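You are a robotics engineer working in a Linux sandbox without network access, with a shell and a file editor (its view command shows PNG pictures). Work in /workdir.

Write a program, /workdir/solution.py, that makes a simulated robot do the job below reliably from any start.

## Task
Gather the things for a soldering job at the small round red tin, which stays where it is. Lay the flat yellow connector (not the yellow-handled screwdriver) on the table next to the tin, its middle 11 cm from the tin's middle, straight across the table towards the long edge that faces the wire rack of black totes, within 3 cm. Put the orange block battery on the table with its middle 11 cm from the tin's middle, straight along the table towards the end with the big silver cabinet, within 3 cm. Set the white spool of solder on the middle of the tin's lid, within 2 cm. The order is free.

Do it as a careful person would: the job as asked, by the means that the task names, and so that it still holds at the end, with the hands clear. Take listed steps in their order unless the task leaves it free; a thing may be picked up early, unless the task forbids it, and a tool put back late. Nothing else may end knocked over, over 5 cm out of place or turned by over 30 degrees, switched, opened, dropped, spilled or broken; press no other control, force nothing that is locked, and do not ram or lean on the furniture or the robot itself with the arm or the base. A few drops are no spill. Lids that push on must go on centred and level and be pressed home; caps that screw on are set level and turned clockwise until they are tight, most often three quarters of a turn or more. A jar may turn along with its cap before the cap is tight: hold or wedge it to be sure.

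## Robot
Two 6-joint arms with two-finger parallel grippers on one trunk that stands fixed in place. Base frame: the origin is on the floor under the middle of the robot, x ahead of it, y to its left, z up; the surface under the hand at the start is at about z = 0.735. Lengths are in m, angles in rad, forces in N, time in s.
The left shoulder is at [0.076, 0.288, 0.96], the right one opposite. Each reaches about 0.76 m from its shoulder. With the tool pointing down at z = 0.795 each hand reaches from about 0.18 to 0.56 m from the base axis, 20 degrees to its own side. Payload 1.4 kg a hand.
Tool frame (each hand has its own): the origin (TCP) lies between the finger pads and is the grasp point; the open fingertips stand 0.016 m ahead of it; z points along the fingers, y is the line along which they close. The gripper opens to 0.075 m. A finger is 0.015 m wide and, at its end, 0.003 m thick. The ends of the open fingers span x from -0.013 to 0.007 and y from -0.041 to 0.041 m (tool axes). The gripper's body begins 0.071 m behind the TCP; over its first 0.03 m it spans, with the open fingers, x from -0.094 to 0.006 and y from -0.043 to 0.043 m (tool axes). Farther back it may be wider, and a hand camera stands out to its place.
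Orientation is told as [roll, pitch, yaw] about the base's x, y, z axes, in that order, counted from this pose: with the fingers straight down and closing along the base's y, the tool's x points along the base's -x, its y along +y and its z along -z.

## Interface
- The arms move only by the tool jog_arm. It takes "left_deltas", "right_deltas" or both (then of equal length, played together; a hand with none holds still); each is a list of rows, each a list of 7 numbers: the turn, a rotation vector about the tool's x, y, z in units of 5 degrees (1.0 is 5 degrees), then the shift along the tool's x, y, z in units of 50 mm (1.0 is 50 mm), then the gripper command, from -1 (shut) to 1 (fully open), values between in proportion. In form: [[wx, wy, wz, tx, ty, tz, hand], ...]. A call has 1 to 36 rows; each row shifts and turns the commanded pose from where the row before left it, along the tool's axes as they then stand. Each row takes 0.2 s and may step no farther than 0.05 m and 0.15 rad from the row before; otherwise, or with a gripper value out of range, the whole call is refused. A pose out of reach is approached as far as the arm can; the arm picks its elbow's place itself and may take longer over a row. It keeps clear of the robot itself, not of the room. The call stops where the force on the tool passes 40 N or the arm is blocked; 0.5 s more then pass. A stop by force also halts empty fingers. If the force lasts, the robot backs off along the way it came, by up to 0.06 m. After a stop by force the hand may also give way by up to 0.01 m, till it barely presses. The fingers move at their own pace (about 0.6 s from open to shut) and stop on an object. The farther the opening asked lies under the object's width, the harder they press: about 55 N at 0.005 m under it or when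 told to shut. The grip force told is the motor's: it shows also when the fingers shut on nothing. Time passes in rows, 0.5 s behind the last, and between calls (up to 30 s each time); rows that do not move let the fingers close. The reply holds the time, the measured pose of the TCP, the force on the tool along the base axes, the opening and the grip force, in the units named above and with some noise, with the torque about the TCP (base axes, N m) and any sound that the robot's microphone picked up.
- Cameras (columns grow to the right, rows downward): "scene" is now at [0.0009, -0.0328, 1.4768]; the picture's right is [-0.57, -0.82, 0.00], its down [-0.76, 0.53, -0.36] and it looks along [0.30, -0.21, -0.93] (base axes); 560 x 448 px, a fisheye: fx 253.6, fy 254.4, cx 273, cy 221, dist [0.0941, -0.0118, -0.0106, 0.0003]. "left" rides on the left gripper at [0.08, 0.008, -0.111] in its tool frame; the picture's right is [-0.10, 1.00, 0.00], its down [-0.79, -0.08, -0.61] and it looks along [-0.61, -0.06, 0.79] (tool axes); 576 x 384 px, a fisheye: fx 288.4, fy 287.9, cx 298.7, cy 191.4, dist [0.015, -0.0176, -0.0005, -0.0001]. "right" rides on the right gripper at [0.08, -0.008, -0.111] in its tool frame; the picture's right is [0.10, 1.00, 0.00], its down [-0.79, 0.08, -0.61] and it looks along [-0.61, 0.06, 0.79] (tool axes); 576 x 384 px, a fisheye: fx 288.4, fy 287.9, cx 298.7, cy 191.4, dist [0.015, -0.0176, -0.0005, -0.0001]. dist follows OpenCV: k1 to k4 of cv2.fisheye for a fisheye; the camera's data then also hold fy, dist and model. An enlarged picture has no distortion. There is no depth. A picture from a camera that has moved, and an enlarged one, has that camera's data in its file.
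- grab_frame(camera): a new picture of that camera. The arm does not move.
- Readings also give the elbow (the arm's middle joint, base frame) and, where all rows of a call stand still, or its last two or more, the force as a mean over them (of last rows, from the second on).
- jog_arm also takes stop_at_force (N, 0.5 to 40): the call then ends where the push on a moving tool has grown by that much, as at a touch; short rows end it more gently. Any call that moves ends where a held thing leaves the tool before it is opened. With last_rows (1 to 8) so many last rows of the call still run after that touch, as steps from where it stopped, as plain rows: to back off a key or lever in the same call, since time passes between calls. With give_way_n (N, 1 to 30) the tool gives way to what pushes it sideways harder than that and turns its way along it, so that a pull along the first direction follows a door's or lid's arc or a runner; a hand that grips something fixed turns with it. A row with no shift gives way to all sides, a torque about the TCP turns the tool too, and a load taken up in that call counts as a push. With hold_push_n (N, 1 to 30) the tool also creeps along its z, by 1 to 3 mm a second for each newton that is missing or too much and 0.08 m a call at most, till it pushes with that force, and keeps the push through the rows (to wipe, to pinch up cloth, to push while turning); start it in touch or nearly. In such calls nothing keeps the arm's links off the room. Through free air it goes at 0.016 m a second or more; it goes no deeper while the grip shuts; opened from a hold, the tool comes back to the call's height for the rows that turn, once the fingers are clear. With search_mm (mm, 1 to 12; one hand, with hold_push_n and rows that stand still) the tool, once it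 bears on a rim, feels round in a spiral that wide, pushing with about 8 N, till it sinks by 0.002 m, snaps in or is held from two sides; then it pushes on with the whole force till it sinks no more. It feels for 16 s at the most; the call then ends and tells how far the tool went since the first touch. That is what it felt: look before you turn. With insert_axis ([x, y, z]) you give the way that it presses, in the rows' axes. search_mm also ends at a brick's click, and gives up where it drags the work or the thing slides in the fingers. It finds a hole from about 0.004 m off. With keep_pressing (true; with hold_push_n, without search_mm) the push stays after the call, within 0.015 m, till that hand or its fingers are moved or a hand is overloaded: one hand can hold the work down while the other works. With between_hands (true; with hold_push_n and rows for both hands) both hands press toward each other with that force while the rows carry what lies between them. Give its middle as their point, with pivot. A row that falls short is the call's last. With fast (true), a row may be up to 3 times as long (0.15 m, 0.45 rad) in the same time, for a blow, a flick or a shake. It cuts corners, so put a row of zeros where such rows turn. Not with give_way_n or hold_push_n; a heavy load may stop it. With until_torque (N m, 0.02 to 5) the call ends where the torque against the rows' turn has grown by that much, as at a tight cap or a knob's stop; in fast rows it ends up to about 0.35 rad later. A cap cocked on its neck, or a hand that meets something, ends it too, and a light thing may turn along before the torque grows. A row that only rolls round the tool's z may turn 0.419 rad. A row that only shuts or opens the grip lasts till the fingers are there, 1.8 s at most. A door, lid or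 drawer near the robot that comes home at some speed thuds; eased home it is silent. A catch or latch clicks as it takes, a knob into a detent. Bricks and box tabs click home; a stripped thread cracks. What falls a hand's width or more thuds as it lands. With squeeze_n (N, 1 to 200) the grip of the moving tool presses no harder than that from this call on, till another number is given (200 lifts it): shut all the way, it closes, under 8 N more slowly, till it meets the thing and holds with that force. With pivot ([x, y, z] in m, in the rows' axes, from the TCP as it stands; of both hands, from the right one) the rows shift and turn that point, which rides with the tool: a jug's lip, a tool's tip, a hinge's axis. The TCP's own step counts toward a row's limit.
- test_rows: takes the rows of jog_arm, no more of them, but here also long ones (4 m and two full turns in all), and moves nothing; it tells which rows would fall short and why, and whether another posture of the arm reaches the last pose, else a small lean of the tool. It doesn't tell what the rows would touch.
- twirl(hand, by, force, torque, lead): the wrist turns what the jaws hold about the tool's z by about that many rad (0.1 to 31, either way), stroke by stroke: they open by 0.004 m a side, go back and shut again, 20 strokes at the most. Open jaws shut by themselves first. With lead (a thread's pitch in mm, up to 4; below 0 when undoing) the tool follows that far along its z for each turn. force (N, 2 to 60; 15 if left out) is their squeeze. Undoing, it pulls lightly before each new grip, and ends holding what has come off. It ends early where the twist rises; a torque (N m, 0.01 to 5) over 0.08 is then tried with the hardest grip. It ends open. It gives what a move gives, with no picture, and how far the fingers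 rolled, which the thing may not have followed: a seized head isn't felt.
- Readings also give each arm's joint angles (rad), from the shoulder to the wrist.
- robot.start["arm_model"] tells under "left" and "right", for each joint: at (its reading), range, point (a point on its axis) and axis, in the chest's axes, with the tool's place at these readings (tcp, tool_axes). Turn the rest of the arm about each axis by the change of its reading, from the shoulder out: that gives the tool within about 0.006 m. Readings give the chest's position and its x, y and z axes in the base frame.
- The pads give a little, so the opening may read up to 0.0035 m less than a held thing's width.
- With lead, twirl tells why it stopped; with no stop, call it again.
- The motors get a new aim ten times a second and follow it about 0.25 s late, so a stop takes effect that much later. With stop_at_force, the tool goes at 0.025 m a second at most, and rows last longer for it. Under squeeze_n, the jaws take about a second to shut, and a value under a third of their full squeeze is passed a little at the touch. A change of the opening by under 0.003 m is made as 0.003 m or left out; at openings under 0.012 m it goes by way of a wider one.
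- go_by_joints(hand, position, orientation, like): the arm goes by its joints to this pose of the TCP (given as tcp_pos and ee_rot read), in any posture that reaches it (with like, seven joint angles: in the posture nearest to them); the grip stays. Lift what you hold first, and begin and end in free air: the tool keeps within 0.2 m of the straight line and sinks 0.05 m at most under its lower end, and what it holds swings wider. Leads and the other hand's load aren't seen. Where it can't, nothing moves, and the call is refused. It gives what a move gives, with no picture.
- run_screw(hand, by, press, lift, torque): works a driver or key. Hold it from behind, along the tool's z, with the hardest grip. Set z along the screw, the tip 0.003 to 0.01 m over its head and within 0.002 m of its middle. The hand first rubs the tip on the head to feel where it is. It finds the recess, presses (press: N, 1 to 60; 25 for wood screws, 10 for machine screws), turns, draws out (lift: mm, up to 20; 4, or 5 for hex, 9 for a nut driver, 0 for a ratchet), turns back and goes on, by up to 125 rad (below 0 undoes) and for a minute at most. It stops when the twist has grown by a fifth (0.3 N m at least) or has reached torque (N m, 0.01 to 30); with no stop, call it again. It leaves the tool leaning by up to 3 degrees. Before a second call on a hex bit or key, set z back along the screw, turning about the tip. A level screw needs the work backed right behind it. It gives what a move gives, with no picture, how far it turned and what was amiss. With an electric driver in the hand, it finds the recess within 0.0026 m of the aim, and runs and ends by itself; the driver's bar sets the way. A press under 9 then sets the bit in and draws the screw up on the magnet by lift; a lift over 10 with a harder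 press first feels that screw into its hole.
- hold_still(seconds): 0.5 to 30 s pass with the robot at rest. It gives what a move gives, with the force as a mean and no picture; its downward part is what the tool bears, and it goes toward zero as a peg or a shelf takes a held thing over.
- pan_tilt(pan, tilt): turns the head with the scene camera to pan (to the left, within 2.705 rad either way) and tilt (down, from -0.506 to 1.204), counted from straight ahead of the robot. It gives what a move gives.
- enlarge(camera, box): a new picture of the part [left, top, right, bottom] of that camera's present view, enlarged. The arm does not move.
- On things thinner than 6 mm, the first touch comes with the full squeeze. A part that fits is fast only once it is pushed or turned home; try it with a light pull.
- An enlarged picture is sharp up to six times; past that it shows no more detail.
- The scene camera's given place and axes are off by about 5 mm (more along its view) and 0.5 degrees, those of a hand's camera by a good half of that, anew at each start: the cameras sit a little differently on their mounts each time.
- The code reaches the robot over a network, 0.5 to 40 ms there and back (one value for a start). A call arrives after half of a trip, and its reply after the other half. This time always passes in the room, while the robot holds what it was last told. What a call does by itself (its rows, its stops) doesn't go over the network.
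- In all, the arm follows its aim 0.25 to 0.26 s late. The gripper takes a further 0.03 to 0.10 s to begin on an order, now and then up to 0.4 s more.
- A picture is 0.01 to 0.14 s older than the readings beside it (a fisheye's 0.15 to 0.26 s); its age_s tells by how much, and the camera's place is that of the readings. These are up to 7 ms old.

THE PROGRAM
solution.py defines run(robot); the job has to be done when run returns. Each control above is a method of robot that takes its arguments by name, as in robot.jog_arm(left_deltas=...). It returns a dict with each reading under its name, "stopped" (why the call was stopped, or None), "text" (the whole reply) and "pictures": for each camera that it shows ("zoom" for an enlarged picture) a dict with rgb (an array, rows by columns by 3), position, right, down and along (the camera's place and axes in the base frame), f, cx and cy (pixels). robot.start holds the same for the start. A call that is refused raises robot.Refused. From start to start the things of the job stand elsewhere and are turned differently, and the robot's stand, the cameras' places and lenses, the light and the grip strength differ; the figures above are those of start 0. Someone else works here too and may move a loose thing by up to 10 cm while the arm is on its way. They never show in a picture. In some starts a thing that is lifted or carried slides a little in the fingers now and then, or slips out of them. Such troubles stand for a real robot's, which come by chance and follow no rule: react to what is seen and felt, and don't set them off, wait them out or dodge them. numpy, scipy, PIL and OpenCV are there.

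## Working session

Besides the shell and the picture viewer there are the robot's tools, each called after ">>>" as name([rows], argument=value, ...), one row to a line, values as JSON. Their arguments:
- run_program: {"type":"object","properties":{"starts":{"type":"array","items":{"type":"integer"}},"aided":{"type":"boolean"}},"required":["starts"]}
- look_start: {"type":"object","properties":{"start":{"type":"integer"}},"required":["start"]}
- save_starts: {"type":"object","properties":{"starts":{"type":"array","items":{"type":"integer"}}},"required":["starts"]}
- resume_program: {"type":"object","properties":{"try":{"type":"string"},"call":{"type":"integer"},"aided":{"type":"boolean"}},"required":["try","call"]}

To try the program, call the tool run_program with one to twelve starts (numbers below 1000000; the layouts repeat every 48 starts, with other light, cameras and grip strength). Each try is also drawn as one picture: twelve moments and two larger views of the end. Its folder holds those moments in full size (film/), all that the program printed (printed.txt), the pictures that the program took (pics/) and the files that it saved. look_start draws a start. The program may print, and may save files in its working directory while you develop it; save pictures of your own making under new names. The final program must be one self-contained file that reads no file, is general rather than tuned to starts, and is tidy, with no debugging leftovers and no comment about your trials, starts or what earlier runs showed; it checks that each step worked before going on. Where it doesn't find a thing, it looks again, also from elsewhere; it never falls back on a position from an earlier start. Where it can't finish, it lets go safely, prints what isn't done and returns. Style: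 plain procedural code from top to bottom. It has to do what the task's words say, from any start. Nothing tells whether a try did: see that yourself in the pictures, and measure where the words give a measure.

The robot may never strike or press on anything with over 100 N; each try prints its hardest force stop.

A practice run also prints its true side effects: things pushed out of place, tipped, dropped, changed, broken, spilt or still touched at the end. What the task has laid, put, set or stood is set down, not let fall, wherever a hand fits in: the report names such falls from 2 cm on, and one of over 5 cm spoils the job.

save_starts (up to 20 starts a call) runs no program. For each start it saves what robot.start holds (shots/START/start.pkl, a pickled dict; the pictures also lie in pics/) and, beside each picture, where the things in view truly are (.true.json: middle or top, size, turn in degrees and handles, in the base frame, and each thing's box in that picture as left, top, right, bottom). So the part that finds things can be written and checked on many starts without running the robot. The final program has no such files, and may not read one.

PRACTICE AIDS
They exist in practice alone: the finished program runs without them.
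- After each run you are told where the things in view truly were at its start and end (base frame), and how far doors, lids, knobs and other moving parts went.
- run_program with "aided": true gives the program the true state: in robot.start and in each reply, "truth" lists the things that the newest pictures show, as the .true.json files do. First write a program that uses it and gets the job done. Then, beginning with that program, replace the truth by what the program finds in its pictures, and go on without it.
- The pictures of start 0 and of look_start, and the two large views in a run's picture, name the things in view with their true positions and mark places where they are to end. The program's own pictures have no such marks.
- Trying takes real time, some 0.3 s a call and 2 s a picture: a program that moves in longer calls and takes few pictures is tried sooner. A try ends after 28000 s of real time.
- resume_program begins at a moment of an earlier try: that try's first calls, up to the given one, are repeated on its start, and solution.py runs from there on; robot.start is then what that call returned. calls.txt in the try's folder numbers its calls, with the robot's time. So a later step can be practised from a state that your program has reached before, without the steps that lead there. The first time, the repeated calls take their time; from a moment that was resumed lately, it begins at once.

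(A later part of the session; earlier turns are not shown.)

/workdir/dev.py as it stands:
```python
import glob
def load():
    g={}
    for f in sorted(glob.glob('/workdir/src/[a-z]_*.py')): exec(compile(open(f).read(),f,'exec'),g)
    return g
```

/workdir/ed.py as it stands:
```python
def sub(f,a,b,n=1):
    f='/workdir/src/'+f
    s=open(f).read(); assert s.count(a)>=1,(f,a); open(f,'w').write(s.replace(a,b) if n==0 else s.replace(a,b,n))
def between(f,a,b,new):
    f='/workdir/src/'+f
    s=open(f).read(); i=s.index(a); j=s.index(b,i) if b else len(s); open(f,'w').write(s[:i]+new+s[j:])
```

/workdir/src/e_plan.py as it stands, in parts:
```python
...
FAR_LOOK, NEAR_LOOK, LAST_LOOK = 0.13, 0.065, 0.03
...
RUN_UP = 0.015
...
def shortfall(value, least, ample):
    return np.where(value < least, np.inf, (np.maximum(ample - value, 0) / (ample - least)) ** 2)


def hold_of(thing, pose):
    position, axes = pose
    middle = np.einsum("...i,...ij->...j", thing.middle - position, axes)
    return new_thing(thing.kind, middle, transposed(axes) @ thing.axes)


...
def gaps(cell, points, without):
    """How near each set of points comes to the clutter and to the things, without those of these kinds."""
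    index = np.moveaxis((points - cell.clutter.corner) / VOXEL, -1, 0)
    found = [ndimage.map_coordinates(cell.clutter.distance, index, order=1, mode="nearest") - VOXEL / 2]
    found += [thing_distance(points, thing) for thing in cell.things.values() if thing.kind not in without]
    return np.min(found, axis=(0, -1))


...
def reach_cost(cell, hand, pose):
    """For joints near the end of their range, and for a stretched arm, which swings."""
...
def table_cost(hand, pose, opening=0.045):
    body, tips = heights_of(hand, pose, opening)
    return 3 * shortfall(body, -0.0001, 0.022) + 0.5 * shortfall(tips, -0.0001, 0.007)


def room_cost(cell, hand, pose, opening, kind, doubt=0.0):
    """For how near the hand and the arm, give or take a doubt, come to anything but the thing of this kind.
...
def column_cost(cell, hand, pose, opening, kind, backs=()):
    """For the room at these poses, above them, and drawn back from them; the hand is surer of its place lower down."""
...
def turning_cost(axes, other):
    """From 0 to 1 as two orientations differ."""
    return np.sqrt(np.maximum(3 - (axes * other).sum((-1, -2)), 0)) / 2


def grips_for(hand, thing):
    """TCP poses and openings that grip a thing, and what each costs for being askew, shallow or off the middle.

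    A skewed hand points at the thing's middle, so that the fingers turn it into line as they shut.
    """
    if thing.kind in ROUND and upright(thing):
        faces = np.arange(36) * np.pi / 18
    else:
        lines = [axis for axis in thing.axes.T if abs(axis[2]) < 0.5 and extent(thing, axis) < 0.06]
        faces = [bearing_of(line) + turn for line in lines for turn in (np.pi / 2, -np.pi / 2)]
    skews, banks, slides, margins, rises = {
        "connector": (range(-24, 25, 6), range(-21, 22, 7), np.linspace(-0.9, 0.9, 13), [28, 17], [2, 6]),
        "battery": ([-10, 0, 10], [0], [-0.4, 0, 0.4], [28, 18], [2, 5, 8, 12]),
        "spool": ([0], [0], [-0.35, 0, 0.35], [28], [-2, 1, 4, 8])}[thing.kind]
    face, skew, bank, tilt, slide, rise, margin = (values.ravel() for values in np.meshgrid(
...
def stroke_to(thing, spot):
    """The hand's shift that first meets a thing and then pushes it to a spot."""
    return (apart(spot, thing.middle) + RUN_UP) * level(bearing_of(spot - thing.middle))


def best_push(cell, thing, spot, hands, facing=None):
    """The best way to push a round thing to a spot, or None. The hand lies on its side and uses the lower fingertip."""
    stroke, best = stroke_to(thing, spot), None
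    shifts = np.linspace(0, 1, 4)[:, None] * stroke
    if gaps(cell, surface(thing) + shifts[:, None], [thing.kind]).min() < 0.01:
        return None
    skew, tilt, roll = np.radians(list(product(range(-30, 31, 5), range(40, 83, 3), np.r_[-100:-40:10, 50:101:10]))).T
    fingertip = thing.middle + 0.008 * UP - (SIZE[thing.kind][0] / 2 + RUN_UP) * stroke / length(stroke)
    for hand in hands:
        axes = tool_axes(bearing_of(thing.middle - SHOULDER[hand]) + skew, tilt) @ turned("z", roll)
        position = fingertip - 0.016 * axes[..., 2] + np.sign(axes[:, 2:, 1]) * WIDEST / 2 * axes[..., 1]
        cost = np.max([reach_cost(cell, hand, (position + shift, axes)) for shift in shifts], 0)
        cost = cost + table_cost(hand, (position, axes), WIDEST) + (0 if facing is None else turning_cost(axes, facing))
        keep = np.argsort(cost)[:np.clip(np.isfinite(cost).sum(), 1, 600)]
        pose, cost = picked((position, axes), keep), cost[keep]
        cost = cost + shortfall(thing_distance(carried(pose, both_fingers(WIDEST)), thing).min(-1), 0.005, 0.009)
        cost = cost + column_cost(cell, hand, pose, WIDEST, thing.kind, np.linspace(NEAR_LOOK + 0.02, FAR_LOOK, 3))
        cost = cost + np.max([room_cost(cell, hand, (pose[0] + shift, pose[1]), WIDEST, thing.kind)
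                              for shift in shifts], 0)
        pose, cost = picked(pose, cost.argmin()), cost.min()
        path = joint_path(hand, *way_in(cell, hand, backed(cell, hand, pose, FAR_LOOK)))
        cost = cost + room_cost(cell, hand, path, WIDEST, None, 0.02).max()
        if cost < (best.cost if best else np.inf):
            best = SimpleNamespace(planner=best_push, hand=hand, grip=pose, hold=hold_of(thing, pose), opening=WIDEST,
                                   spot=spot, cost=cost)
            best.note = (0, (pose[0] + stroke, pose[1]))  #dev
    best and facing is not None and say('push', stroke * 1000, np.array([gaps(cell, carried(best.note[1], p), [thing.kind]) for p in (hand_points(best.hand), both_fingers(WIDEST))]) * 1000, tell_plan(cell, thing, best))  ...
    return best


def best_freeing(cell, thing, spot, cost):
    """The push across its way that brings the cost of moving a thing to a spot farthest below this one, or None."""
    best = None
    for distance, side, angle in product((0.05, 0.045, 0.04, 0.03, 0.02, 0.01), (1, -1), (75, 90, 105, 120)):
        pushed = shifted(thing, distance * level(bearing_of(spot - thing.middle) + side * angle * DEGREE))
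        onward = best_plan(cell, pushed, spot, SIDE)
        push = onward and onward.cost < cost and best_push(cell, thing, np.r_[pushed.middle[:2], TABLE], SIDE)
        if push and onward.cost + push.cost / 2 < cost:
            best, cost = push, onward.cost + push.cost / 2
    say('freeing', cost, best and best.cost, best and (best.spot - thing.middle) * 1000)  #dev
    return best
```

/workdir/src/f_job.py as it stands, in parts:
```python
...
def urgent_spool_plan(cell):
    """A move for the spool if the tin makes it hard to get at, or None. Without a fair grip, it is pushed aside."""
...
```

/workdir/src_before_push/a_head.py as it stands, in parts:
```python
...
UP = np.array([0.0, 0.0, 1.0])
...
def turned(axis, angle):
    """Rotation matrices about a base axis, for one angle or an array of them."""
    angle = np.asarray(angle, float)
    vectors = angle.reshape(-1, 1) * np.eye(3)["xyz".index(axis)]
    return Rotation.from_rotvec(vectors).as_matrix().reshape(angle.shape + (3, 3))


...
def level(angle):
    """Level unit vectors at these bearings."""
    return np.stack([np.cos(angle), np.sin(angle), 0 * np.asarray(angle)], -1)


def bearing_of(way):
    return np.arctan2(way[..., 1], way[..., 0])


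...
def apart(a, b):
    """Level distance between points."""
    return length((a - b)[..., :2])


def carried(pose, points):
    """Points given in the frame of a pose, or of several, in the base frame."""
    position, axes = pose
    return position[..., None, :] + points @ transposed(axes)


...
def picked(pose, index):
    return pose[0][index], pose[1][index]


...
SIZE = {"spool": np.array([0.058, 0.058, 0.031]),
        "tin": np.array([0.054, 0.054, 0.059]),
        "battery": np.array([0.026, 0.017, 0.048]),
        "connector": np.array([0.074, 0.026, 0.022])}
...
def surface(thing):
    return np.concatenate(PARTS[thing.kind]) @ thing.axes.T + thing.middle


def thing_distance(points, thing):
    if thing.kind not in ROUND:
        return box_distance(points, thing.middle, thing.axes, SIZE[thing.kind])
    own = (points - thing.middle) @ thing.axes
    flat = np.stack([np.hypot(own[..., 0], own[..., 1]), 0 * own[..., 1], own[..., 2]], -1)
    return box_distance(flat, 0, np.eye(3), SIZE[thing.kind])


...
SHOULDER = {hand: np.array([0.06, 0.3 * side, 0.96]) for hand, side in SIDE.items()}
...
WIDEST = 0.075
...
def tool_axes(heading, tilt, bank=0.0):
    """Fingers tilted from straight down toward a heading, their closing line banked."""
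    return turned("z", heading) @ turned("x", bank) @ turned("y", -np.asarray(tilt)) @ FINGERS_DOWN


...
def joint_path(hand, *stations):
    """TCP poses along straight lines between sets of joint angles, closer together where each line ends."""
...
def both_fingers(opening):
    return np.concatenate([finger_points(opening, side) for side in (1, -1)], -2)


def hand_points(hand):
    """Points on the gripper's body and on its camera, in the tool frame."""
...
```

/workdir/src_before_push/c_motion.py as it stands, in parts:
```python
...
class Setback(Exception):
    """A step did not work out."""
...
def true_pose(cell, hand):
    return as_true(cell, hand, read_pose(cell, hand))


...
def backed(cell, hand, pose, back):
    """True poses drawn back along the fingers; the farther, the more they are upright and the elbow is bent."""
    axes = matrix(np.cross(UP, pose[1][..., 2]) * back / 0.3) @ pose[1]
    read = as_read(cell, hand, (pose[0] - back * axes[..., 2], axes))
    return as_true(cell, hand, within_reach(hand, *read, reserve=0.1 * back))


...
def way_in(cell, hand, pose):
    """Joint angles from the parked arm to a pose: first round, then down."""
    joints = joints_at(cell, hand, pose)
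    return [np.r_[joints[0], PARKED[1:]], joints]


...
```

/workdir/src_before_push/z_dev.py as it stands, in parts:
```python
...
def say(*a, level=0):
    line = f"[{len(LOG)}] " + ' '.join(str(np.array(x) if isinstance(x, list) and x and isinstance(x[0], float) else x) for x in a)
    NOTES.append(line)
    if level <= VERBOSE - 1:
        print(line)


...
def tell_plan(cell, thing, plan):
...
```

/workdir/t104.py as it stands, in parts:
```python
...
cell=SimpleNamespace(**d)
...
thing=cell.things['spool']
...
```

```bash
cd /workdir && cat src/f_job.py
```

```text
# ---------------------------------------------- looking with the hand's camera

GOOD_FIT = 0.45


def hand_close_up(cell, hand, thing, radius):
    """A close picture of where a thing should be, or None if that is out of the camera's view."""
    camera = hand_camera(cell, hand)
    return enlarged(cell, hand, camera, thing.middle, radius) if in_view(camera, thing.middle, 20) else None


def close_outlines(close, thing, within, hidden):
    found = outlines(close, thing.kind, thing.middle, within, hidden)
    return found + (edge_outlines(close, thing, hidden) if thing.kind in ("spool", "battery") else [])


def hand_fit(sights, pivot, doubt, start):
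    """The hand's shift and turn and the loose thing's slide that explain these (outline, thing) pairs."""
    def corrected(values):
        turn = matrix(values[3:6])
        return [(SimpleNamespace(**{**vars(outline), "rim": outline.rim @ turn.T,
                                    "camera": moved_camera(outline.camera, values[:3], turn, pivot)}),
                 thing if thing.kind == "tin" else shifted(thing, values[6:])) for outline, thing in sights]

    spread = np.array([0.011] * 3 + [3.3 * DEGREE] * 3 + [0.005, 0.005, 8 * DEGREE]) * doubt
    values = best_fit(lambda trial: [rim_gaps(outline.camera["position"], outline.rim, thing)
                                     for outline, thing in corrected(trial)], spread, start)
    draw_fit(corrected(values))  #dev
    score = min(match(*sight, strictness=2 * doubt ** 2) for sight in corrected(values))
    return SimpleNamespace(sights=sights, values=values, score=score - (length(values / spread) / 5) ** 4)


def best_sight(found, thing, pivot, doubt):
    """The best fit of a thing to one of these outlines, or None. From afar a battery's turn can be mistaken."""
    turns = [0, np.pi / 2] if thing.kind == "battery" and upright(thing) and doubt == 1 else [0]
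    fits = []
    for outline, turn in product(found, turns):
        guess = shifted(thing, [0, 0, turn])
        offset = guess.middle - outline.camera["position"]
        for shift in np.zeros(3), offset - length(offset) * likeliest_ray(outline, guess):
            fits.append(hand_fit([(outline, guess)], pivot, doubt, np.r_[shift, np.zeros(6)]))
    say('  saw', thing.kind, *[(round(float(f.score), 2), f.sights[0][0].shows, f.values * UNITS) for f in sorted(fits, key=lambda f: -f.score)[:1]], level=1)  #dev
    return max(fits, key=lambda fit: fit.score, default=None)


def sight_of(cell, hand, thing, doubt):
    """Look at a thing with the hand's camera. Gives a fit or None, and whether the thing should have shown."""
    close = hand_close_up(cell, hand, thing, 0.07)
    if close is None:
        return None, False
    pivot, camera, best = true_pose(cell, hand)[0], close, None
    for _ in range(2):
        hidden = behind_arms(cell, close) | behind_others(cell, camera, thing.kind, thing.middle)
        keep_sight(close, thing, hidden, 0.03, true_pose(cell, hand))  #dev
        fit = best_sight(close_outlines(close, thing, 0.045, hidden), thing, pivot, doubt)
        if fit and fit.score > (best.score if best else GOOD_FIT):
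            best = fit
        if not fit or not 0.1 < fit.score < 0.85:
            break
        # What stands in front of the thing shifts along with it.
        camera = moved_camera(close, fit.values[:3], matrix(fit.values[3:6]), pivot)
    return best, share(hidden, silhouette(camera, shape_of(thing))) < 0.4


def correct_hand(cell, hand, kinds, doubt, settling=0.5):
    """Correct the hand's error, and a loose thing's place, by what its camera sees.

    Tells whether the first of the things is as expected: seen or, on a later look, hidden.
    """
    cell.readings = cell.robot.hold_still(seconds=settling)
    best, in_sight = sight_of(cell, hand, cell.things[kinds[0]], doubt)
    if not best:
        say('  unseen', kinds[0], 'in sight' if in_sight else 'hidden', level=1)  #dev
        return doubt < 1 and not in_sight
    other = sight_of(cell, hand, cell.things[kinds[1]], doubt)[0] if kinds[1:] else None
    if other:
        start = np.r_[other.values[:6], best.values[6:] + np.r_[(other.values - best.values)[:2], 0]]
        both = hand_fit(best.sights + other.sights, true_pose(cell, hand)[0], doubt, start)
        say('  both', round(both.score, 2), both.values * UNITS, level=1)  #dev
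        if both.score < 0.2 and min(best.score, other.score) > 0.8:
            return False
        best = both if both.score > GOOD_FIT else best
    thing, (position, axes) = best.sights[0][1], true_pose(cell, hand)
    corrected = position + best.values[:3], matrix(best.values[3:6]) @ axes
    cell.error[hand] = error_between(hand, read_pose(cell, hand), corrected)
    if thing.kind == "tin":  # Only the tin is sure not to have been moved.
        cell.usual_error[hand] = cell.error[hand]
    cell.things[thing.kind] = thing if thing.kind == "tin" else shifted(thing, best.values[6:])
    say('  error', (corrected[0] - read_pose(cell, hand)[0]) * 1000, vector(corrected[1] @ read_pose(cell, hand)[1].T) / DEGREE, level=1)  #dev
    return True


def measured_hold(cell, hand, hold):
    """The hold as the hand's camera shows it.

    Any thing may slide in the fingers. The small ones sit square between the pads; the long
    connector may stay askew or swing, and it swings far once it has slid down to the fingertips.
    """
    cell.readings = cell.robot.hold_still(seconds=0.5)
    pose = true_pose(cell, hand)
    squared = np.r_[0, 0, 0, np.cross(closing_line(hold), [0, 1, 0])]
    if hold.kind == "connector":
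        sagged = np.r_[-0.018 * UP @ pose[1], 0, 0, 0]
        guesses = [squared, swing_by(0), swing_by(-15), swing_by(15), sagged + swing_by(-35), sagged + swing_by(35)]
        play = [6, 8, 6]
    else:
        hold, guesses, play = slid(hold, squared), [np.zeros(6)], [2, 2, 2]
    spread = np.r_[0.006, 0.003, 0.006, np.radians(play)]

    close = hand_close_up(cell, hand, held_thing(hold, pose), 0.06)
    found = close_outlines(close, held_thing(hold, pose), 0.035, behind_arms(cell, close)) if close else []
    close and keep_sight(close, held_thing(hold, pose), behind_arms(cell, close), 0.02, pose)  #dev
    best, best_score = hold, GOOD_FIT - 0.05
    for outline, guess in product(found, guesses):
        values = guess + best_fit(lambda trial: [rim_gaps(close["position"], outline.rim,
                                                          held_thing(slid(hold, guess + trial), pose))], spread)
        score = match(outline, held_thing(slid(hold, values), pose), 1.0) - 0.08 * min(length(values / spread), 3)
        draw_fit([(outline, held_thing(slid(hold, values), pose))])  #dev
        say('  hold', round(score, 2), values * UNITS[:6], level=1)  #dev
        if score > best_score:
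            best, best_score = slid(hold, values), score
    say('  held at', describe(cell, held_thing(best, pose)), true_height(held_thing(best, pose)), round(best_score, 2), level=1)  #dev
    return best


# ------------------------------------------------------------ moving a thing

def holding(cell, hand):
    return cell.opening[hand] == 0 and grip_width(cell, hand) > 0.008


def check_grip(cell, hand, kind):
    if not holding(cell, hand):
        raise Setback(f"the {kind} is not in the fingers")


def grip_pose(cell, plan):
    return pose_on(cell.things[plan.hold.kind], plan.hold)


def look_at(cell, plan, doubt):
    kind = plan.hold.kind
    if not any(correct_hand(cell, plan.hand, [kind, "tin"], doubt, settling) for settling in (0.5, 3.0)):
        cell.usual_error[plan.hand] = NO_ERROR
        raise Setback(f"the {kind} is not where it was")


def renew(cell, plan):
    """Plan the grip anew with what the hand's camera has shown."""
    renewed = plan.planner(cell, cell.things[plan.hold.kind], plan.spot, [plan.hand], true_pose(cell, plan.hand)[1])
    if renewed is None:
        raise Setback(f"there is no room to grip the {plan.hold.kind}")
    plan.grip, plan.hold, plan.opening = renewed.grip, renewed.hold, renewed.opening


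def hover(cell, plan):
    """Bring the open fingers over a thing, looking on the way.

    The hand's error changes as the arm stretches, so a grip that proves to be too far out is planned anew.
    """
    hand = plan.hand

    def far():
        return backed(cell, hand, grip_pose(cell, plan), FAR_LOOK)

    def near():
        return raised(cell, hand, grip_pose(cell, plan), NEAR_LOOK)

    cell.error[hand] = cell.usual_error[hand]
    travel(cell, hand, way_in(cell, hand, far()))
    look_at(cell, plan, 1)
    renew(cell, plan)
    if miss_of(cell, hand, far()) > 0.03:
        travel(cell, hand, [joints_at(cell, hand, far())], 0.02)
        look_at(cell, plan, 0.7)
    ease(cell, hand, near(), 0.005)
    look_at(cell, plan, 0.7)
    if spare_reach(cell, hand, grip_pose(cell, plan)) < STRETCHED:
        retreat = far()
        renew(cell, plan)
        if miss_of(cell, hand, near()) > 0.03:
            travel(cell, hand, [joints_at(cell, hand, pose) for pose in (retreat, far(), near())], 0.02)
            look_at(cell, plan, 0.7)
    set_opening(cell, hand, plan.opening)
    ease(cell, hand, raised(cell, hand, grip_pose(cell, plan), LAST_LOOK), 0.004)
    look_at(cell, plan, 0.4)


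def lower_round(cell, plan):
    """Lower the open fingers round a thing. A stretched arm swings, so its hand is rested lightly on the table."""
    hand, pose = plan.hand, grip_pose(cell, plan)
    height = min(heights_of(hand, pose, plan.opening))
    ease(cell, hand, raised(cell, hand, pose, 0.012), 0.004)
    if spare_reach(cell, hand, pose) > 1.5 * STRETCHED or height > 0.01:
        ease(cell, hand, pose, 0.003)
    else:
        position, axes = cell.command[hand]
        jog(cell, hand, [within_reach(hand, position - (0.02 + height) * UP, axes)], 0.003, settling=3)
    say('  lowered', (true_pose(cell, hand)[0] - pose[0]) * 1000, 'height', height * 1000, 'spare', spare_reach(cell, hand, pose) * 1000, cell.readings[hand + "_force"], level=1)  #dev


def pick_up(cell, plan):
    hand, kind = plan.hand, plan.hold.kind
    plan.grip = true_pose(cell, hand)
    plan.hold = pinched(hold_of(cell.things[kind], plan.grip))
    set_opening(cell, hand, 0)
    say('  grip', grip_width(cell, hand), cell.readings[hand + '_grasp_force'], level=1)  #dev
    check_grip(cell, hand, kind)
    if not any(size - 0.008 < grip_width(cell, hand) < size + 0.003 for size in SIZE[kind]):
        set_opening(cell, hand, plan.opening)
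        raise Setback(f"the fingers did not shut on the {kind} alone")
    under_plate = PLATE_FRONT + 0.01 - surface(cell.things[kind])[:, 0].min()
    if under_plate > 0:
        position, axes = cell.command[hand]
        jog(cell, hand, [(position + 0.015 * UP + ahead * level(0.0), axes) for ahead in (0, under_plate)], 0.008)
    lift(cell, hand, 0.04)
    check_grip(cell, hand, kind)


def carry(cell, hand, hold, end):
    """Carry the held thing till it is over its place at this TCP pose."""
    over, cost = best_carry(cell, hand, hold, true_pose(cell, hand), end)
    if not np.isfinite(cost):
        raise Setback(f"there is no way to carry the {hold.kind}")
    travel(cell, hand, [joints_at(cell, hand, pose) for pose in over], 0.02)
    check_grip(cell, hand, hold.kind)


def deliver(cell, plan):
    """Carry the held thing to its spot and lower it till it rests there."""
    hand, kind = plan.hand, plan.hold.kind

    def placing():
        plan.hold = measured_hold(cell, hand, plan.hold)
        end, cost = best_placing(cell, hand, plan.hold, plan.spot, plan.opening, true_pose(cell, hand))
        say('  placing', round(cost, 2), tell_pose(end), level=1)  #dev
        if not np.isfinite(cost):
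            raise Setback(f"there is no room to set the {kind} down")
        return end

    end = placing()
    carry(cell, hand, plan.hold, end)
    cell.things[kind] = held_thing(plan.hold, true_pose(cell, hand))
    correct_hand(cell, hand, ["tin"], 0.7)
    end = placing()
    ease(cell, hand, raised(cell, hand, end, 0.04), 0.005)
    ease(cell, hand, raised(cell, hand, end, 0.018), 0.003)
    touched = sink(cell, hand, 0.06)
    check_grip(cell, hand, kind)
    say('  touch', (true_pose(cell, hand)[0] - end[0]) * 1000, level=1)  #dev
    if not touched:
        raise Setback(f"the {kind} found nothing to rest on")


def push_aside(cell, plan):
    """Lower a fingertip beside a thing, push it to its spot, and draw back from it."""
    hand, kind = plan.hand, plan.hold.kind
    (position, axes), stroke = grip_pose(cell, plan), stroke_to(cell.things[kind], plan.spot)
    ease(cell, hand, raised(cell, hand, (position, axes), 0.012), 0.004)
    for part in 0, 0.25, 0.5, 0.75, 1, 0:
        ease(cell, hand, (position + part * stroke, axes), 0.003)
        say('  pushed', part, (true_pose(cell, hand)[0] - position - part * stroke) * 1000, truths(), cell.readings[hand + "_force"], level=1)  #dev
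    cell.things[kind].middle[:2] = plan.spot[:2]


def put_down(cell, plan):
    """Lower the held thing after a setback: back where it came from, unless it is over its spot or cannot get back."""
    hand = plan.hand
    if apart(held_thing(plan.hold, true_pose(cell, hand)).middle, plan.spot) > TOLERANCE[plan.hold.kind]:
        with suppress(Setback):
            carry(cell, hand, plan.hold, plan.grip)
            ease(cell, hand, raised(cell, hand, plan.grip, 0.03), 0.005)
    with suppress(Setback):
        if holding(cell, hand):
            sink(cell, hand, 0.25)


def withdraw(cell, plan):
    """Let go, and take the hand up and away."""
    hand = plan.hand
    with suppress(Setback):
        if holding(cell, hand):
            cell.things[plan.hold.kind] = held_thing(plan.hold, true_pose(cell, hand))
            set_opening(cell, hand, plan.opening)
        lift(cell, hand, 0.08)
    cell.opening[hand] = WIDEST
    park(cell, hand)


def move_thing(cell, plan):
    """Try to move a thing as planned. Either way, the hand ends empty and parked."""
    try:
        hover(cell, plan)
        if plan.planner is best_push:
            push_aside(cell, plan)
        else:
            lower_round(cell, plan)
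            pick_up(cell, plan)
            deliver(cell, plan)
    except (Setback, cell.robot.Refused) as setback:
        print(f"Setback: {setback}.")
        say('SETBACK', setback)  #dev
        cell.failed.append(plan)
        if holding(cell, plan.hand):
            put_down(cell, plan)
    withdraw(cell, plan)


# ------------------------------------------------------------------- the job

WELL_WITHIN = 2 / 3
MOST_MOVES = 16


def spot_for(cell, kind):
    """The point that a thing is to rest on. Seen from the table, the cabinet is to the right of the rack."""
    under_tin = np.r_[cell.things["tin"].middle[:2], TABLE]
    return under_tin + {"connector": BESIDE_TIN * cell.toward_rack,
                        "battery": BESIDE_TIN * np.cross(cell.toward_rack, UP),
                        "spool": SIZE["tin"][2] * UP}[kind]


def in_place(cell, kind, part=1.0):
    """Whether a thing was last seen within this part of its tolerance."""
    if kind not in cell.things or "tin" not in cell.things:
        return False
    thing = cell.things[kind]
    foot = thing.middle - extent(thing, UP) / 2 * UP
    say('  off', kind, (foot - spot_for(cell, kind)) * 1000, level=1)  #dev
    return length(foot - spot_for(cell, kind)) < part * TOLERANCE[kind]


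def urgent_spool_plan(cell):
    """A move for the spool if the tin makes it hard to get at, or None. Without a fair grip, it is pushed aside."""
    spool, spot = cell.things["spool"], spot_for(cell, "spool")
    if not SIZE["tin"][0] < apart(spool.middle, spot) < 0.13:
        return None
    plan = best_plan(cell, spool, spot, SIDE)
    cost = plan.cost if plan else np.inf
    if cost > 14:
        return best_freeing(cell, spool, spot, cost) or plan
    return plan if cost > 4 else None


def next_plan(cell, kinds):
    """The easiest move. If no thing can go straight to its spot, one goes part of the way.

    The spool could be knocked off the tin, so it goes last, unless it is in
    the way, the others keep failing, or they could shut it in.
    """
    others = [kind for kind in kinds if kind != "spool" and sum(plan.hold.kind == kind for plan in cell.failed) < 4]
    crowded = [place for kind in others for place in (cell.things[kind].middle, spot_for(cell, kind))]
    in_the_way = "spool" in kinds and any(apart(cell.things["spool"].middle, place) < 0.09 for place in crowded)
    urgent = "spool" in kinds and not in_the_way and urgent_spool_plan(cell)
    if urgent:
        return urgent
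    for part, group in product((1.0, 0.5, 0.3, 0.7), (kinds if in_the_way else others, kinds)):
        plans = []
        for kind in group:
            thing, spot = cell.things[kind], spot_for(cell, kind)
            if part < 1:
                spot = np.r_[(thing.middle + part * (spot - thing.middle))[:2], TABLE]
            plan = best_plan(cell, thing, spot, SIDE)
            if plan and plan.cost < 2:
                return plan
            plans += [plan] if plan else []
        if plans:
            return min(plans, key=lambda plan: plan.cost)
    return None


def get_bearings(cell):
    """Clear the head's view, and find the tin and which way the table lies."""
    for hand in sorted(SIDE, key=lambda hand: abs(cell.command[hand][0][1])):
        swing_in(cell, hand)
        park(cell, hand)
    if survey(cell, ["tin"]):
        raise Setback("the tin was not found")
    ahead = bearing_of(cell.things["tin"].middle)
    cell.home_pan = ahead - np.copysign(STEREO_PAN / 2, ahead)
    cell.toward_rack = find_rack(cell)


def gather(cell):
    """Look, and move one thing, till the look shows all of them well within their tolerance."""
    for moves in range(MOST_MOVES + 1):
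        if "tin" in survey(cell, SIZE):
            raise Setback("the tin was not found")
        kinds = [kind for kind in TOLERANCE if kind in cell.things and not in_place(cell, kind, WELL_WITHIN)]
        if not kinds or moves == MOST_MOVES:
            return
        map_clutter(cell)
        plan = next_plan(cell, kinds)
        if plan is None:
            raise Setback(f"there is no safe way to move the {' or the '.join(kinds)}")
        move_thing(cell, plan)


def run(robot):
    cell = new_cell(robot)
    try:
        get_bearings(cell)
        gather(cell)
    except (Setback, robot.Refused) as setback:
        print(f"Stopped: {setback}.")
        say('STOPPED', setback)  #dev
    undone = [kind for kind in TOLERANCE if cell.toward_rack is None or not in_place(cell, kind)]
    print(f"Not done: {', '.join(undone)}." if undone else "The connector, the battery and the spool are in place.")
```

```bash
cd /workdir && cat ed.py && cat t104.py && sed -n 1,60p t105.py && grep -h "freeing\|push \|SETB" runs/074*/*/notes.txt 2>/dev/null | cut -c1-220 | head -60; ls runs | tail -5
```

```text
def sub(f,a,b,n=1):
    f='/workdir/src/'+f
    s=open(f).read(); assert s.count(a)>=1,(f,a); open(f,'w').write(s.replace(a,b) if n==0 else s.replace(a,b,n))
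def between(f,a,b,new):
    f='/workdir/src/'+f
    s=open(f).read(); i=s.index(a); j=s.index(b,i) if b else len(s); open(f,'w').write(s[:i]+new+s[j:])
import dev, numpy as np, pickle, glob, time
from types import SimpleNamespace
G=dev.load(); globals().update(G)
d=pickle.load(open('runs/035_start132/cell.pkl','rb'))
cell=SimpleNamespace(**d)
cell.error={h:NO_ERROR for h in SIDE}; cell.usual_error=dict(cell.error); cell.failed=[]
cell.things['tin'].middle[:2]=[.64,0]
thing=cell.things['spool']
for xy,c in (([.727,.005],np.inf),([.724,.038],14)):
    thing.middle[:2]=xy
    t=time.time()
    p=best_freeing(cell,thing,spot_for(cell,'spool'),c); print(time.time()-t, NOTES[-1])
    p and best_push(cell,thing,p.spot,[p.hand],p.grip[1]); print(NOTES[-1])
import dev, numpy as np, pickle, glob, time, re, sys
from types import SimpleNamespace
from multiprocessing import Pool
G=dev.load(); globals().update(G)
d=pickle.load(open('runs/035_start132/cell.pkl','rb'))
def vec(s): return np.array([float(x) for x in s.split()])
def case(run):
    L=open(f'runs/{run}/notes.txt').read().splitlines()
    i=[k for k,l in enumerate(L) if 'pushed 1' in l][0]
    tin=[vec(re.search(r'\[([^\]]*)\] yaw',l).group(1))/1000 for l in L[i:] if 'find scene tin' in l][0]
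    j=[k for k,l in enumerate(L) if k>i and '  error' in l][0]
    m=re.findall(r'\[([^\]]*)\]',L[j]); 
    pl=[l for l in L[i:j] if 'plan spool left' in l]
    return tin,vec(m[1])/1000,vec(m[2])*DEGREE
src=open('src/e_plan.py').read()
f=src[src.index('def grips_for'):src.index('def placings')]
VAR={'now':f,
 'faces72':f.replace('np.arange(36) * np.pi / 18','np.arange(72) * np.pi / 36'),
 'faces72 bank':f.replace('np.arange(36) * np.pi / 18','np.arange(72) * np.pi / 36').replace('"spool": ([0], [0],','"spool": ([0], [-10, 0, 10],'),
 'faces144':f.replace('np.arange(36) * np.pi / 18','np.arange(144) * np.pi / 72'),
}
def job(a):
    run,v=a
    exec(VAR[v],G)
    tin,sh,rot=case(run)
    cell=SimpleNamespace(**pickle.loads(pickle.dumps(d))); cell.failed=[]
    off=tin-cell.things['tin'].middle; cell.clutter.corner=cell.clutter.corner+off*[1,1,0]
    for t in cell.things.values(): t.middle=t.middle+off*[1,1,0]
    th=cell.things['spool']; th.middle[:2]=tin[:2]+[.086,.04]
    cell.error={h:NO_ERROR for h in SIDE}
    ax=tool_axes(-40*DEGREE,60*DEGREE); true=backed(cell,'left',(th.middle+[0,0,.014],ax),FAR_LOOK)
    cell.error['left']=error_between('left',true,(true[0]+sh,matrix(rot)@true[1]))
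    o=f'{run} {v:13s} {(sh-np.r_[tin[:2]-[.64,0],0])*1000}'
    t0=time.time()
    for y in (.032,.036,.04,.044):
        th.middle[:2]=tin[:2]+[.086,y]
        p=best_plan(cell,th,spot_for(cell,'spool'),['left'])
        if p:
            g=gaps(cell,carried(p.grip,both_fingers(p.opening)),['spool'])
            o+=f' | {p.cost:5.1f} g{g*1000:4.1f} s{spare_reach(cell,"left",p.grip)*1000:4.1f} b{np.degrees(np.arcsin(p.grip[1][2,1])):3.0f}'
        else: o+=' |'+' '*23
    return o+f' {time.time()-t0:.1f}s'
runs=['073_start36','073_start132','073_start324','073_start372','074_start84','074_start228','074_start276']
import os; print(os.cpu_count())
with Pool(4) as P: print('\n'.join(P.map(job,[(r,v) for r in runs for v in VAR])))
074_start276
074_start324
074_start36
074_start372
074_start84
```

```bash
cd /workdir && for r in 073_start132 074_start132 074_start84; do echo == $r; grep -h "freeing\|push \|SETB\|pushed\|plan " runs/$r/notes.txt | cut -c1-200 | grep -v "plan spool None" | awk 'NR<=400' | grep -v "^.*plan spool \(left\|right\).*" | head -24; done
```

```text
== 073_start132
[44] freeing 16.6869654375106 [-10.4  38.6 -15.5]
[47] push [-13.3  44.5   0. ] right cost 11.7 (place 0.0) [737.8 -48.5 797.8] head -14 tilt 42 bank 75 pad [ 12.1 -39.3  46.7] open 75 gaps [25.7 52.  31.8] spare 3 -> [724.5  -4.  797.8] head -14 til
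[53] push [-13.   43.2   0. ] right cost 11.6 (place 0.0) [737.5 -47.2 797.8] head -14 tilt 42 bank 75 pad [ 12.2 -39.2  46.7] open 75 gaps [25.6 50.8 31.8] spare 3 -> [724.5  -4.  797.8] head -14 til
[62]   pushed 0 [0.3 0.5 1.6] spoo [727.   5. 750.] -162.0 conn [312. -72. 746.] 76.0 [-4.8 -0.8  2.1]
[63]   pushed 0.25 [-0.1 -0.4  0.2] spoo [727.   5. 750.] -162.0 conn [312. -72. 746.] 76.0 [-2.6 -1.3  0.6]
[65]   pushed 0.5 [ 0.2 -0.8 -2.4] spoo [726.  15. 750.] -161.0 conn [312. -72. 746.] 76.0 [-2.7 -0.6  0.7]
[66]   pushed 0.75 [-1.3  0.3 -2. ] spoo [726.  27. 750.] -164.0 conn [312. -72. 746.] 76.0 [-3.8 -1.3  0.3]
[67]   pushed 1 [-1.   1.   0.9] spoo [726.  38. 750.] -168.0 conn [312. -72. 746.] 76.0 [-0.7 -0.9 -0.5]
[70]   pushed 0.7 [0.7 0.3 2.1] spoo [726.  38. 750.] -168.0 conn [312. -72. 746.] 76.0 [ 3.4  0.5 -1.5]
[167] plan connector left cost 2.3 (place 0.4) [324.8 -89.7 756.8] head -26 tilt 24 bank 0 pad [10.1 -2.1  6. ] open 58 gaps [77.2 38.3 71.9] spare 113 -> [540.1 -17.  759.7] head -32 tilt 28 bank 0
[167] plan battery right cost 2.9 (place 1.0) [ 593.5 -196.1  771.7] head 23 tilt 56 bank 0 pad [ 0.  0. 12.] open 54 gaps [36.1 58.2 20.1] spare 162 -> [640.6  90.6 771.7] head 30 tilt 56 bank 0
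[172] plan connector left cost 2.6 (place 0.6) [322.5 -88.6 757.7] head -26 tilt 15 bank -7 pad [ 5.  -1.1  6. ] open 56 gaps [58.6 28.6 71.6] spare 117 -> [536.6 -14.3 760.3] head -22 tilt 19 bank -7
[233] plan battery right cost 5.6 (place 3.4) [ 590.9 -197.   771.7] head 23 tilt 55 bank 0 pad [-0.5  2.7 12. ] open 55 gaps [35.4 56.6 20.1] spare 165 -> [637.4  90.9 771.7] head 20 tilt 56 bank 0
[237] plan battery right cost 10.5 (place 7.2) [ 590.1 -194.3  771.2] head 21 tilt 58 bank 0 pad [ 0.  0. 12.] open 44 gaps [28.9 54.5 11.2] spare 165 -> [639.4  91.6 771.3] head 20 tilt 61 bank 0
[257] SETBACK there is no room to set the battery down
[303] plan battery right cost 7.1 (place 3.2) [ 597.  -194.8  771.7] head 28 tilt 56 bank 0 pad [ 0.  0. 12.] open 54 gaps [49.7 58.9 20.1] spare 154 -> [639.4  91.6 771.8] head 20 tilt 59 bank 0
[307] plan battery right cost 11.1 (place 5.3) [ 591.2 -195.1  771.2] head 27 tilt 58 bank 0 pad [-0.5  2.7 12. ] open 55 gaps [44.8 51.3 11.2] spare 159 -> [636.8  90.7 771.2] head 20 tilt 62 bank 0
== 074_start132
[42] freeing 15.87928645400692 5.175204882091426 [ -2.   40.  -15.5]
[45] SETBACK there is no room to grip the spool
[67] freeing 15.774793671845874 5.246047566259403 [ -2.1  39.9 -15.5]
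[70] push [-4.9 51.3  0. ] [0.3 3.9] right cost 17.6 (place 0.0) [728.8 -51.5 797.3] head -5 tilt 51 bank 77 pad [ -3.4 -43.5  46.5] open 75 gaps [34.4 49.4 27.3] spare 11 -> [723.9  -0.3 797.3] head 
[82]   pushed 0 [-1.1  1.6  0.8] spoo [727.   5. 750.] -162.0 conn [312. -72. 746.] 76.0 [-1.1 -0.3  1. ]
[84]   pushed 0.25 [-0.6 -0.1 -0.6] spoo [727.   5. 750.] -162.0 conn [312. -72. 746.] 76.0 [-5.3 -1.3  2.9]
[85]   pushed 0.5 [ 1.4 -1.8  0.5] spoo [727.  14. 750.] -164.0 conn [312. -72. 746.] 76.0 [-6.9 -3.2  3.1]
[86]   pushed 0.75 [-0.2  0.6  2. ] spoo [727.  29. 750.] -169.0 conn [312. -72. 746.] 76.0 [-4.1 -2.2  1.9]
[87]   pushed 1 [ 0.1  0.3 -0.9] spoo [727.  40. 750.] -172.0 conn [312. -72. 746.] 76.0 [ 4.2 -0.1 -1.5]
[91]   pushed 0 [-1.7 -0.4 -3.6] spoo [727.  40. 750.] -172.0 conn [312. -72. 746.] 76.0 [ 5.7  1.  -3.4]
[114] freeing 16.25585436612411 8.848957700987015 [ -1.6   9.9 -15.5]
[117] SETBACK there is no room to grip the spool
[139] freeing 16.301705688212273 9.02413005533643 [ -1.6   9.9 -15.5]
[142] SETBACK there is no room to grip the spool
[164] freeing 16.327525174332475 9.04917590350686 [ -1.6   9.9 -15.5]
[167] SETBACK there is no room to grip the spool
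[189] freeing 16.25040012935889 8.96137545505865 [ -1.6   9.9 -15.5]
[192] SETBACK there is no room to grip the spool
[214] freeing 16.28618598194185 8.978897392518896 [ -1.6   9.9 -15.5]
[217] SETBACK there is no room to grip the spool
[239] freeing 16.284592552501245 8.963864014437148 [ -1.6   9.9 -15.5]
[242] SETBACK there is no room to grip the spool
[264] freeing 16.297140544837028 8.979325439988905 [ -1.6   9.9 -15.5]
[267] SETBACK there is no room to grip the spool
== 074_start84
[40] freeing 14.773256171992957 6.928260165873161 [ -2.6  39.9 -15.5]
[43] push [-4.3 53.2  0. ] [0.4 4. ] right cost 18.2 (place 0.0) [728.2 -43.4 797.3] head -4 tilt 51 bank 77 pad [  0.7 -43.8  46.5] open 75 gaps [35.6 50.6 27.3] spare 12 -> [723.8   9.9 797.3] head 
[55]   pushed 0 [0.3 0.2 2.2] spoo [727.   5. 750.] -162.0 conn [312. -72. 746.] 76.0 [-1.8 -0.1  1.2]
[56]   pushed 0.25 [-0.  -0.6  2.5] spoo [727.   5. 750.] -162.0 conn [312. -72. 746.] 76.0 [-7.2 -2.4  4.4]
[57]   pushed 0.5 [ 0.4 -2.1  0.3] spoo [727.  12. 750.] -163.0 conn [312. -72. 746.] 76.0 [-7.3 -2.3  3.9]
[58]   pushed 0.75 [1.4 0.5 1.1] spoo [726.  27. 750.] -162.0 conn [312. -72. 746.] 76.0 [-5.3 -2.8  3.2]
[59]   pushed 1 [-0.8  0.   1. ] spoo [725.  40. 750.] -164.0 conn [312. -72. 746.] 76.0 [-1.  -1.   1.1]
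[63]   pushed 0 [ 0.6 -0.8  0.6] spoo [725.  40. 750.] -164.0 conn [312. -72. 746.] 76.0 [ 4.7  1.8 -2.9]
[86] freeing 14.993896882917062 None None
[160] plan connector left cost 2.5 (place 0.5) [323.8 -83.4 757.1] head -20 tilt 21 bank 0 pad [10.7 -1.1  6. ] open 56 gaps [69.1 36.1 73.7] spare 106 -> [540.1  -8.3 760. ] head -26 tilt 25 bank 0
[160] plan battery right cost 3.4 (place 1.3) [ 593.6 -188.   771.5] head 23 tilt 57 bank 0 pad [ 0.  0. 12.] open 54 gaps [35.7 57.3 15.7] spare 165 -> [638.8 100.3 771.5] head 30 tilt 57 bank 0
[165] plan connector left cost 2.6 (place 0.6) [324.1 -81.7 757.7] head -19 tilt 15 bank -7 pad [10.7 -1.1  6. ] open 56 gaps [53.  27.2 71.6] spare 119 -> [541.1  -7.1 760.6] head -16 tilt 19 bank -7
[227] plan battery right cost 4.3 (place 2.2) [ 593.6 -188.   771.5] head 23 tilt 57 bank 0 pad [ 0.  0. 12.] open 54 gaps [35.5 57.1 15.7] spare 165 -> [637.6 101.3 771.5] head 20 tilt 60 bank 0
[231] plan battery right cost 6.3 (place 3.2) [ 590.  -185.4  771.5] head 22 tilt 57 bank 0 pad [-0.5  2.7 12. ] open 45 gaps [29.9 56.1 15.7] spare 160 -> [635.1 100.4 771.4] head 20 tilt 60 bank 0
```

```bash
cd /workdir && cp -r src src_074 && python - <<'EOF'
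from ed import *
sub('e_plan.py','faces = np.arange(36) * np.pi / 18','faces = np.arange(72) * np.pi / 36')
between('e_plan.py','def best_push','def best_freeing','''def best_push(cell, thing, spot, hands, facing=None):
    """The best way to push a round thing to a spot, or most of the way there, or None.

    The hand lies on its side and uses the lower fingertip.
    """
    way, best = level(bearing_of(spot - thing.middle)), None
    fingertip = thing.middle + 0.008 * UP - (SIZE[thing.kind][0] / 2 + RUN_UP) * way
    skew, tilt, roll = np.radians(list(product(range(-30, 31, 5), range(40, 83, 3), np.r_[-100:-40:10, 50:101:10]))).T
    for hand, short in product(hands, (0, 0.1, 0.2)):
        end = spot - short * apart(spot, thing.middle) * way
        shifts = np.linspace(0, 1, 4)[:, None] * stroke_to(thing, end)
        if gaps(cell, surface(thing) + shifts[:, None], [thing.kind]).min() < 0.01:
            continue
        axes = tool_axes(bearing_of(thing.middle - SHOULDER[hand]) + skew, tilt) @ turned("z", roll)
        position = fingertip - 0.016 * axes[..., 2] + np.sign(axes[:, 2:, 1]) * WIDEST / 2 * axes[..., 1]
        cost = np.max([reach_cost(cell, hand, (position + shift, axes)) for shift in shifts], 0) + 35 * short
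        cost = cost + table_cost(hand, (position, axes), WIDEST)
        if facing is not None:
            cost = cost + turning_cost(axes, facing)
        keep = np.argsort(cost)[:np.clip(np.isfinite(cost).sum(), 1, 600)]
        pose, cost = picked((position, axes), keep), cost[keep]
        cost = cost + shortfall(thing_distance(carried(pose, both_fingers(WIDEST)), thing).min(-1), 0.005, 0.009)
        cost = cost + column_cost(cell, hand, pose, WIDEST, thing.kind, np.linspace(NEAR_LOOK + 0.02, FAR_LOOK, 3))
        cost = cost + np.max([room_cost(cell, hand, (pose[0] + shift, pose[1]), WIDEST, thing.kind)
                              for shift in shifts], 0)
        pose, cost = picked(pose, cost.argmin()), cost.min()
        path = joint_path(hand, *way_in(cell, hand, backed(cell, hand, pose, FAR_LOOK)))
        cost = cost + room_cost(cell, hand, path, WIDEST, None, 0.02).max()
        if cost < (best.cost if best else np.inf):
            best = SimpleNamespace(planner=best_push, hand=hand, grip=pose, hold=hold_of(thing, pose), opening=WIDEST,
                                   spot=end, cost=cost)
            best.note = (0, (pose[0] + shifts[-1], pose[1]))  #dev
    best and facing is not None and say('push', stroke_to(thing, best.spot) * 1000, np.array([gaps(cell, carried(best.note[1], p), [thing.kind]) for p in (hand_points(best.hand), both_fingers(WIDEST))]) * 1000, tell_plan(cell, thing, best))  #dev
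    return best


''')
sub('e_plan.py','product((0.05, 0.045, 0.04, 0.03, 0.02, 0.01), (1, -1), (75, 90, 105, 120))','product((0.05, 0.036, 0.024, 0.012), (1, -1), (75, 90, 105, 120))')
sub('f_job.py','''    """Plan the grip anew with what the hand's camera has shown."""
    renewed = plan.planner(cell, cell.things[plan.hold.kind], plan.spot, [plan.hand], true_pose(cell, plan.hand)[1])
    if renewed is None:
        raise Setback(f"there is no room to grip the {plan.hold.kind}")
    plan.grip, plan.hold, plan.opening = renewed.grip, renewed.hold, renewed.opening
''','''    """Plan the move anew with what the hand's camera has shown."""
    renewed = plan.planner(cell, cell.things[plan.hold.kind], plan.spot, [plan.hand], true_pose(cell, plan.hand)[1])
    if renewed is None:
        raise Setback(f"there is no room for the hand at the {plan.hold.kind}")
    vars(plan).update(vars(renewed))
''')
sub('f_job.py','if cost > 14:','if cost > 22:')
sub('f_job.py','''    others = [kind for kind in kinds if kind != "spool" and sum(plan.hold.kind == kind for plan in cell.failed) < 4]
''','''    hopeful = [kind for kind in kinds if sum(plan.hold.kind == kind for plan in cell.failed) < 4]
    others = [kind for kind in hopeful if kind != "spool"]
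''')
sub('f_job.py','''    urgent = "spool" in kinds and not in_the_way and urgent_spool_plan(cell)
''','''    urgent = "spool" in (hopeful or kinds) and not in_the_way and urgent_spool_plan(cell)
''')
EOF
python build.py dev && python t104.py
```

```text
1934 lines
42.10198473930359 [0] freeing 11.087388936503583 11.351549585035475 [ -2.6  44.9 -15.5]
[0] push [-3.4 59.9  0. ] [5.4 6.7] right cost 7.9 (place 0.0) [722.9 -44.4 798.4] head -50 tilt 0 bank 79 pad [  2.8 -48.1  46.5] open 75 gaps [45.7 55.  32.7] spare 18 -> [719.5  15.5 798.4] head -50 tilt 0 bank 79
96.42823076248169 [0] freeing 10.481507850848605 7.7425010527211136 [ -1.9  11.8 -15.5]
[0] push [-4.4 26.6  0. ] [ 6.6 10.4] right cost 7.3 (place 0.0) [720.3  -6.4 797.8] head -5 tilt 42 bank 75 pad [  3.3 -42.7  46.7] open 75 gaps [26.7 33.1 31.8] spare 8 -> [716.   20.3 797.8] head -5 tilt 42 bank 75
```

```bash
cd /workdir && python - <<'EOF'
from ed import *
sub('e_plan.py','product((0.05, 0.036, 0.024, 0.012), (1, -1)','product((0.04, 0.025, 0.012), (1, -1)')
EOF
python build.py dev && python t104.py
```

```text
1934 lines
33.40725922584534 [0] freeing 11.768478038174134 4.661218279321071 [ -2.3  39.9 -15.5]
[0] push [-3.2 54.9  0. ] [ 8.9 10.7] right cost 4.7 (place 0.0) [722.9 -44.4 798.4] head -50 tilt 0 bank 79 pad [  2.8 -48.1  46.5] open 75 gaps [45.7 55.  32.7] spare 18 -> [719.8  10.5 798.4] head -50 tilt 0 bank 79
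74.80919027328491 [0] freeing 10.481507850848605 7.7425010527211136 [ -1.9  11.8 -15.5]
[0] push [-4.4 26.6  0. ] [ 6.6 10.4] right cost 7.3 (place 0.0) [720.3  -6.4 797.8] head -5 tilt 42 bank 75 pad [  3.3 -42.7  46.7] open 75 gaps [26.7 33.1 31.8] spare 8 -> [716.   20.3 797.8] head -5 tilt 42 bank 75
```

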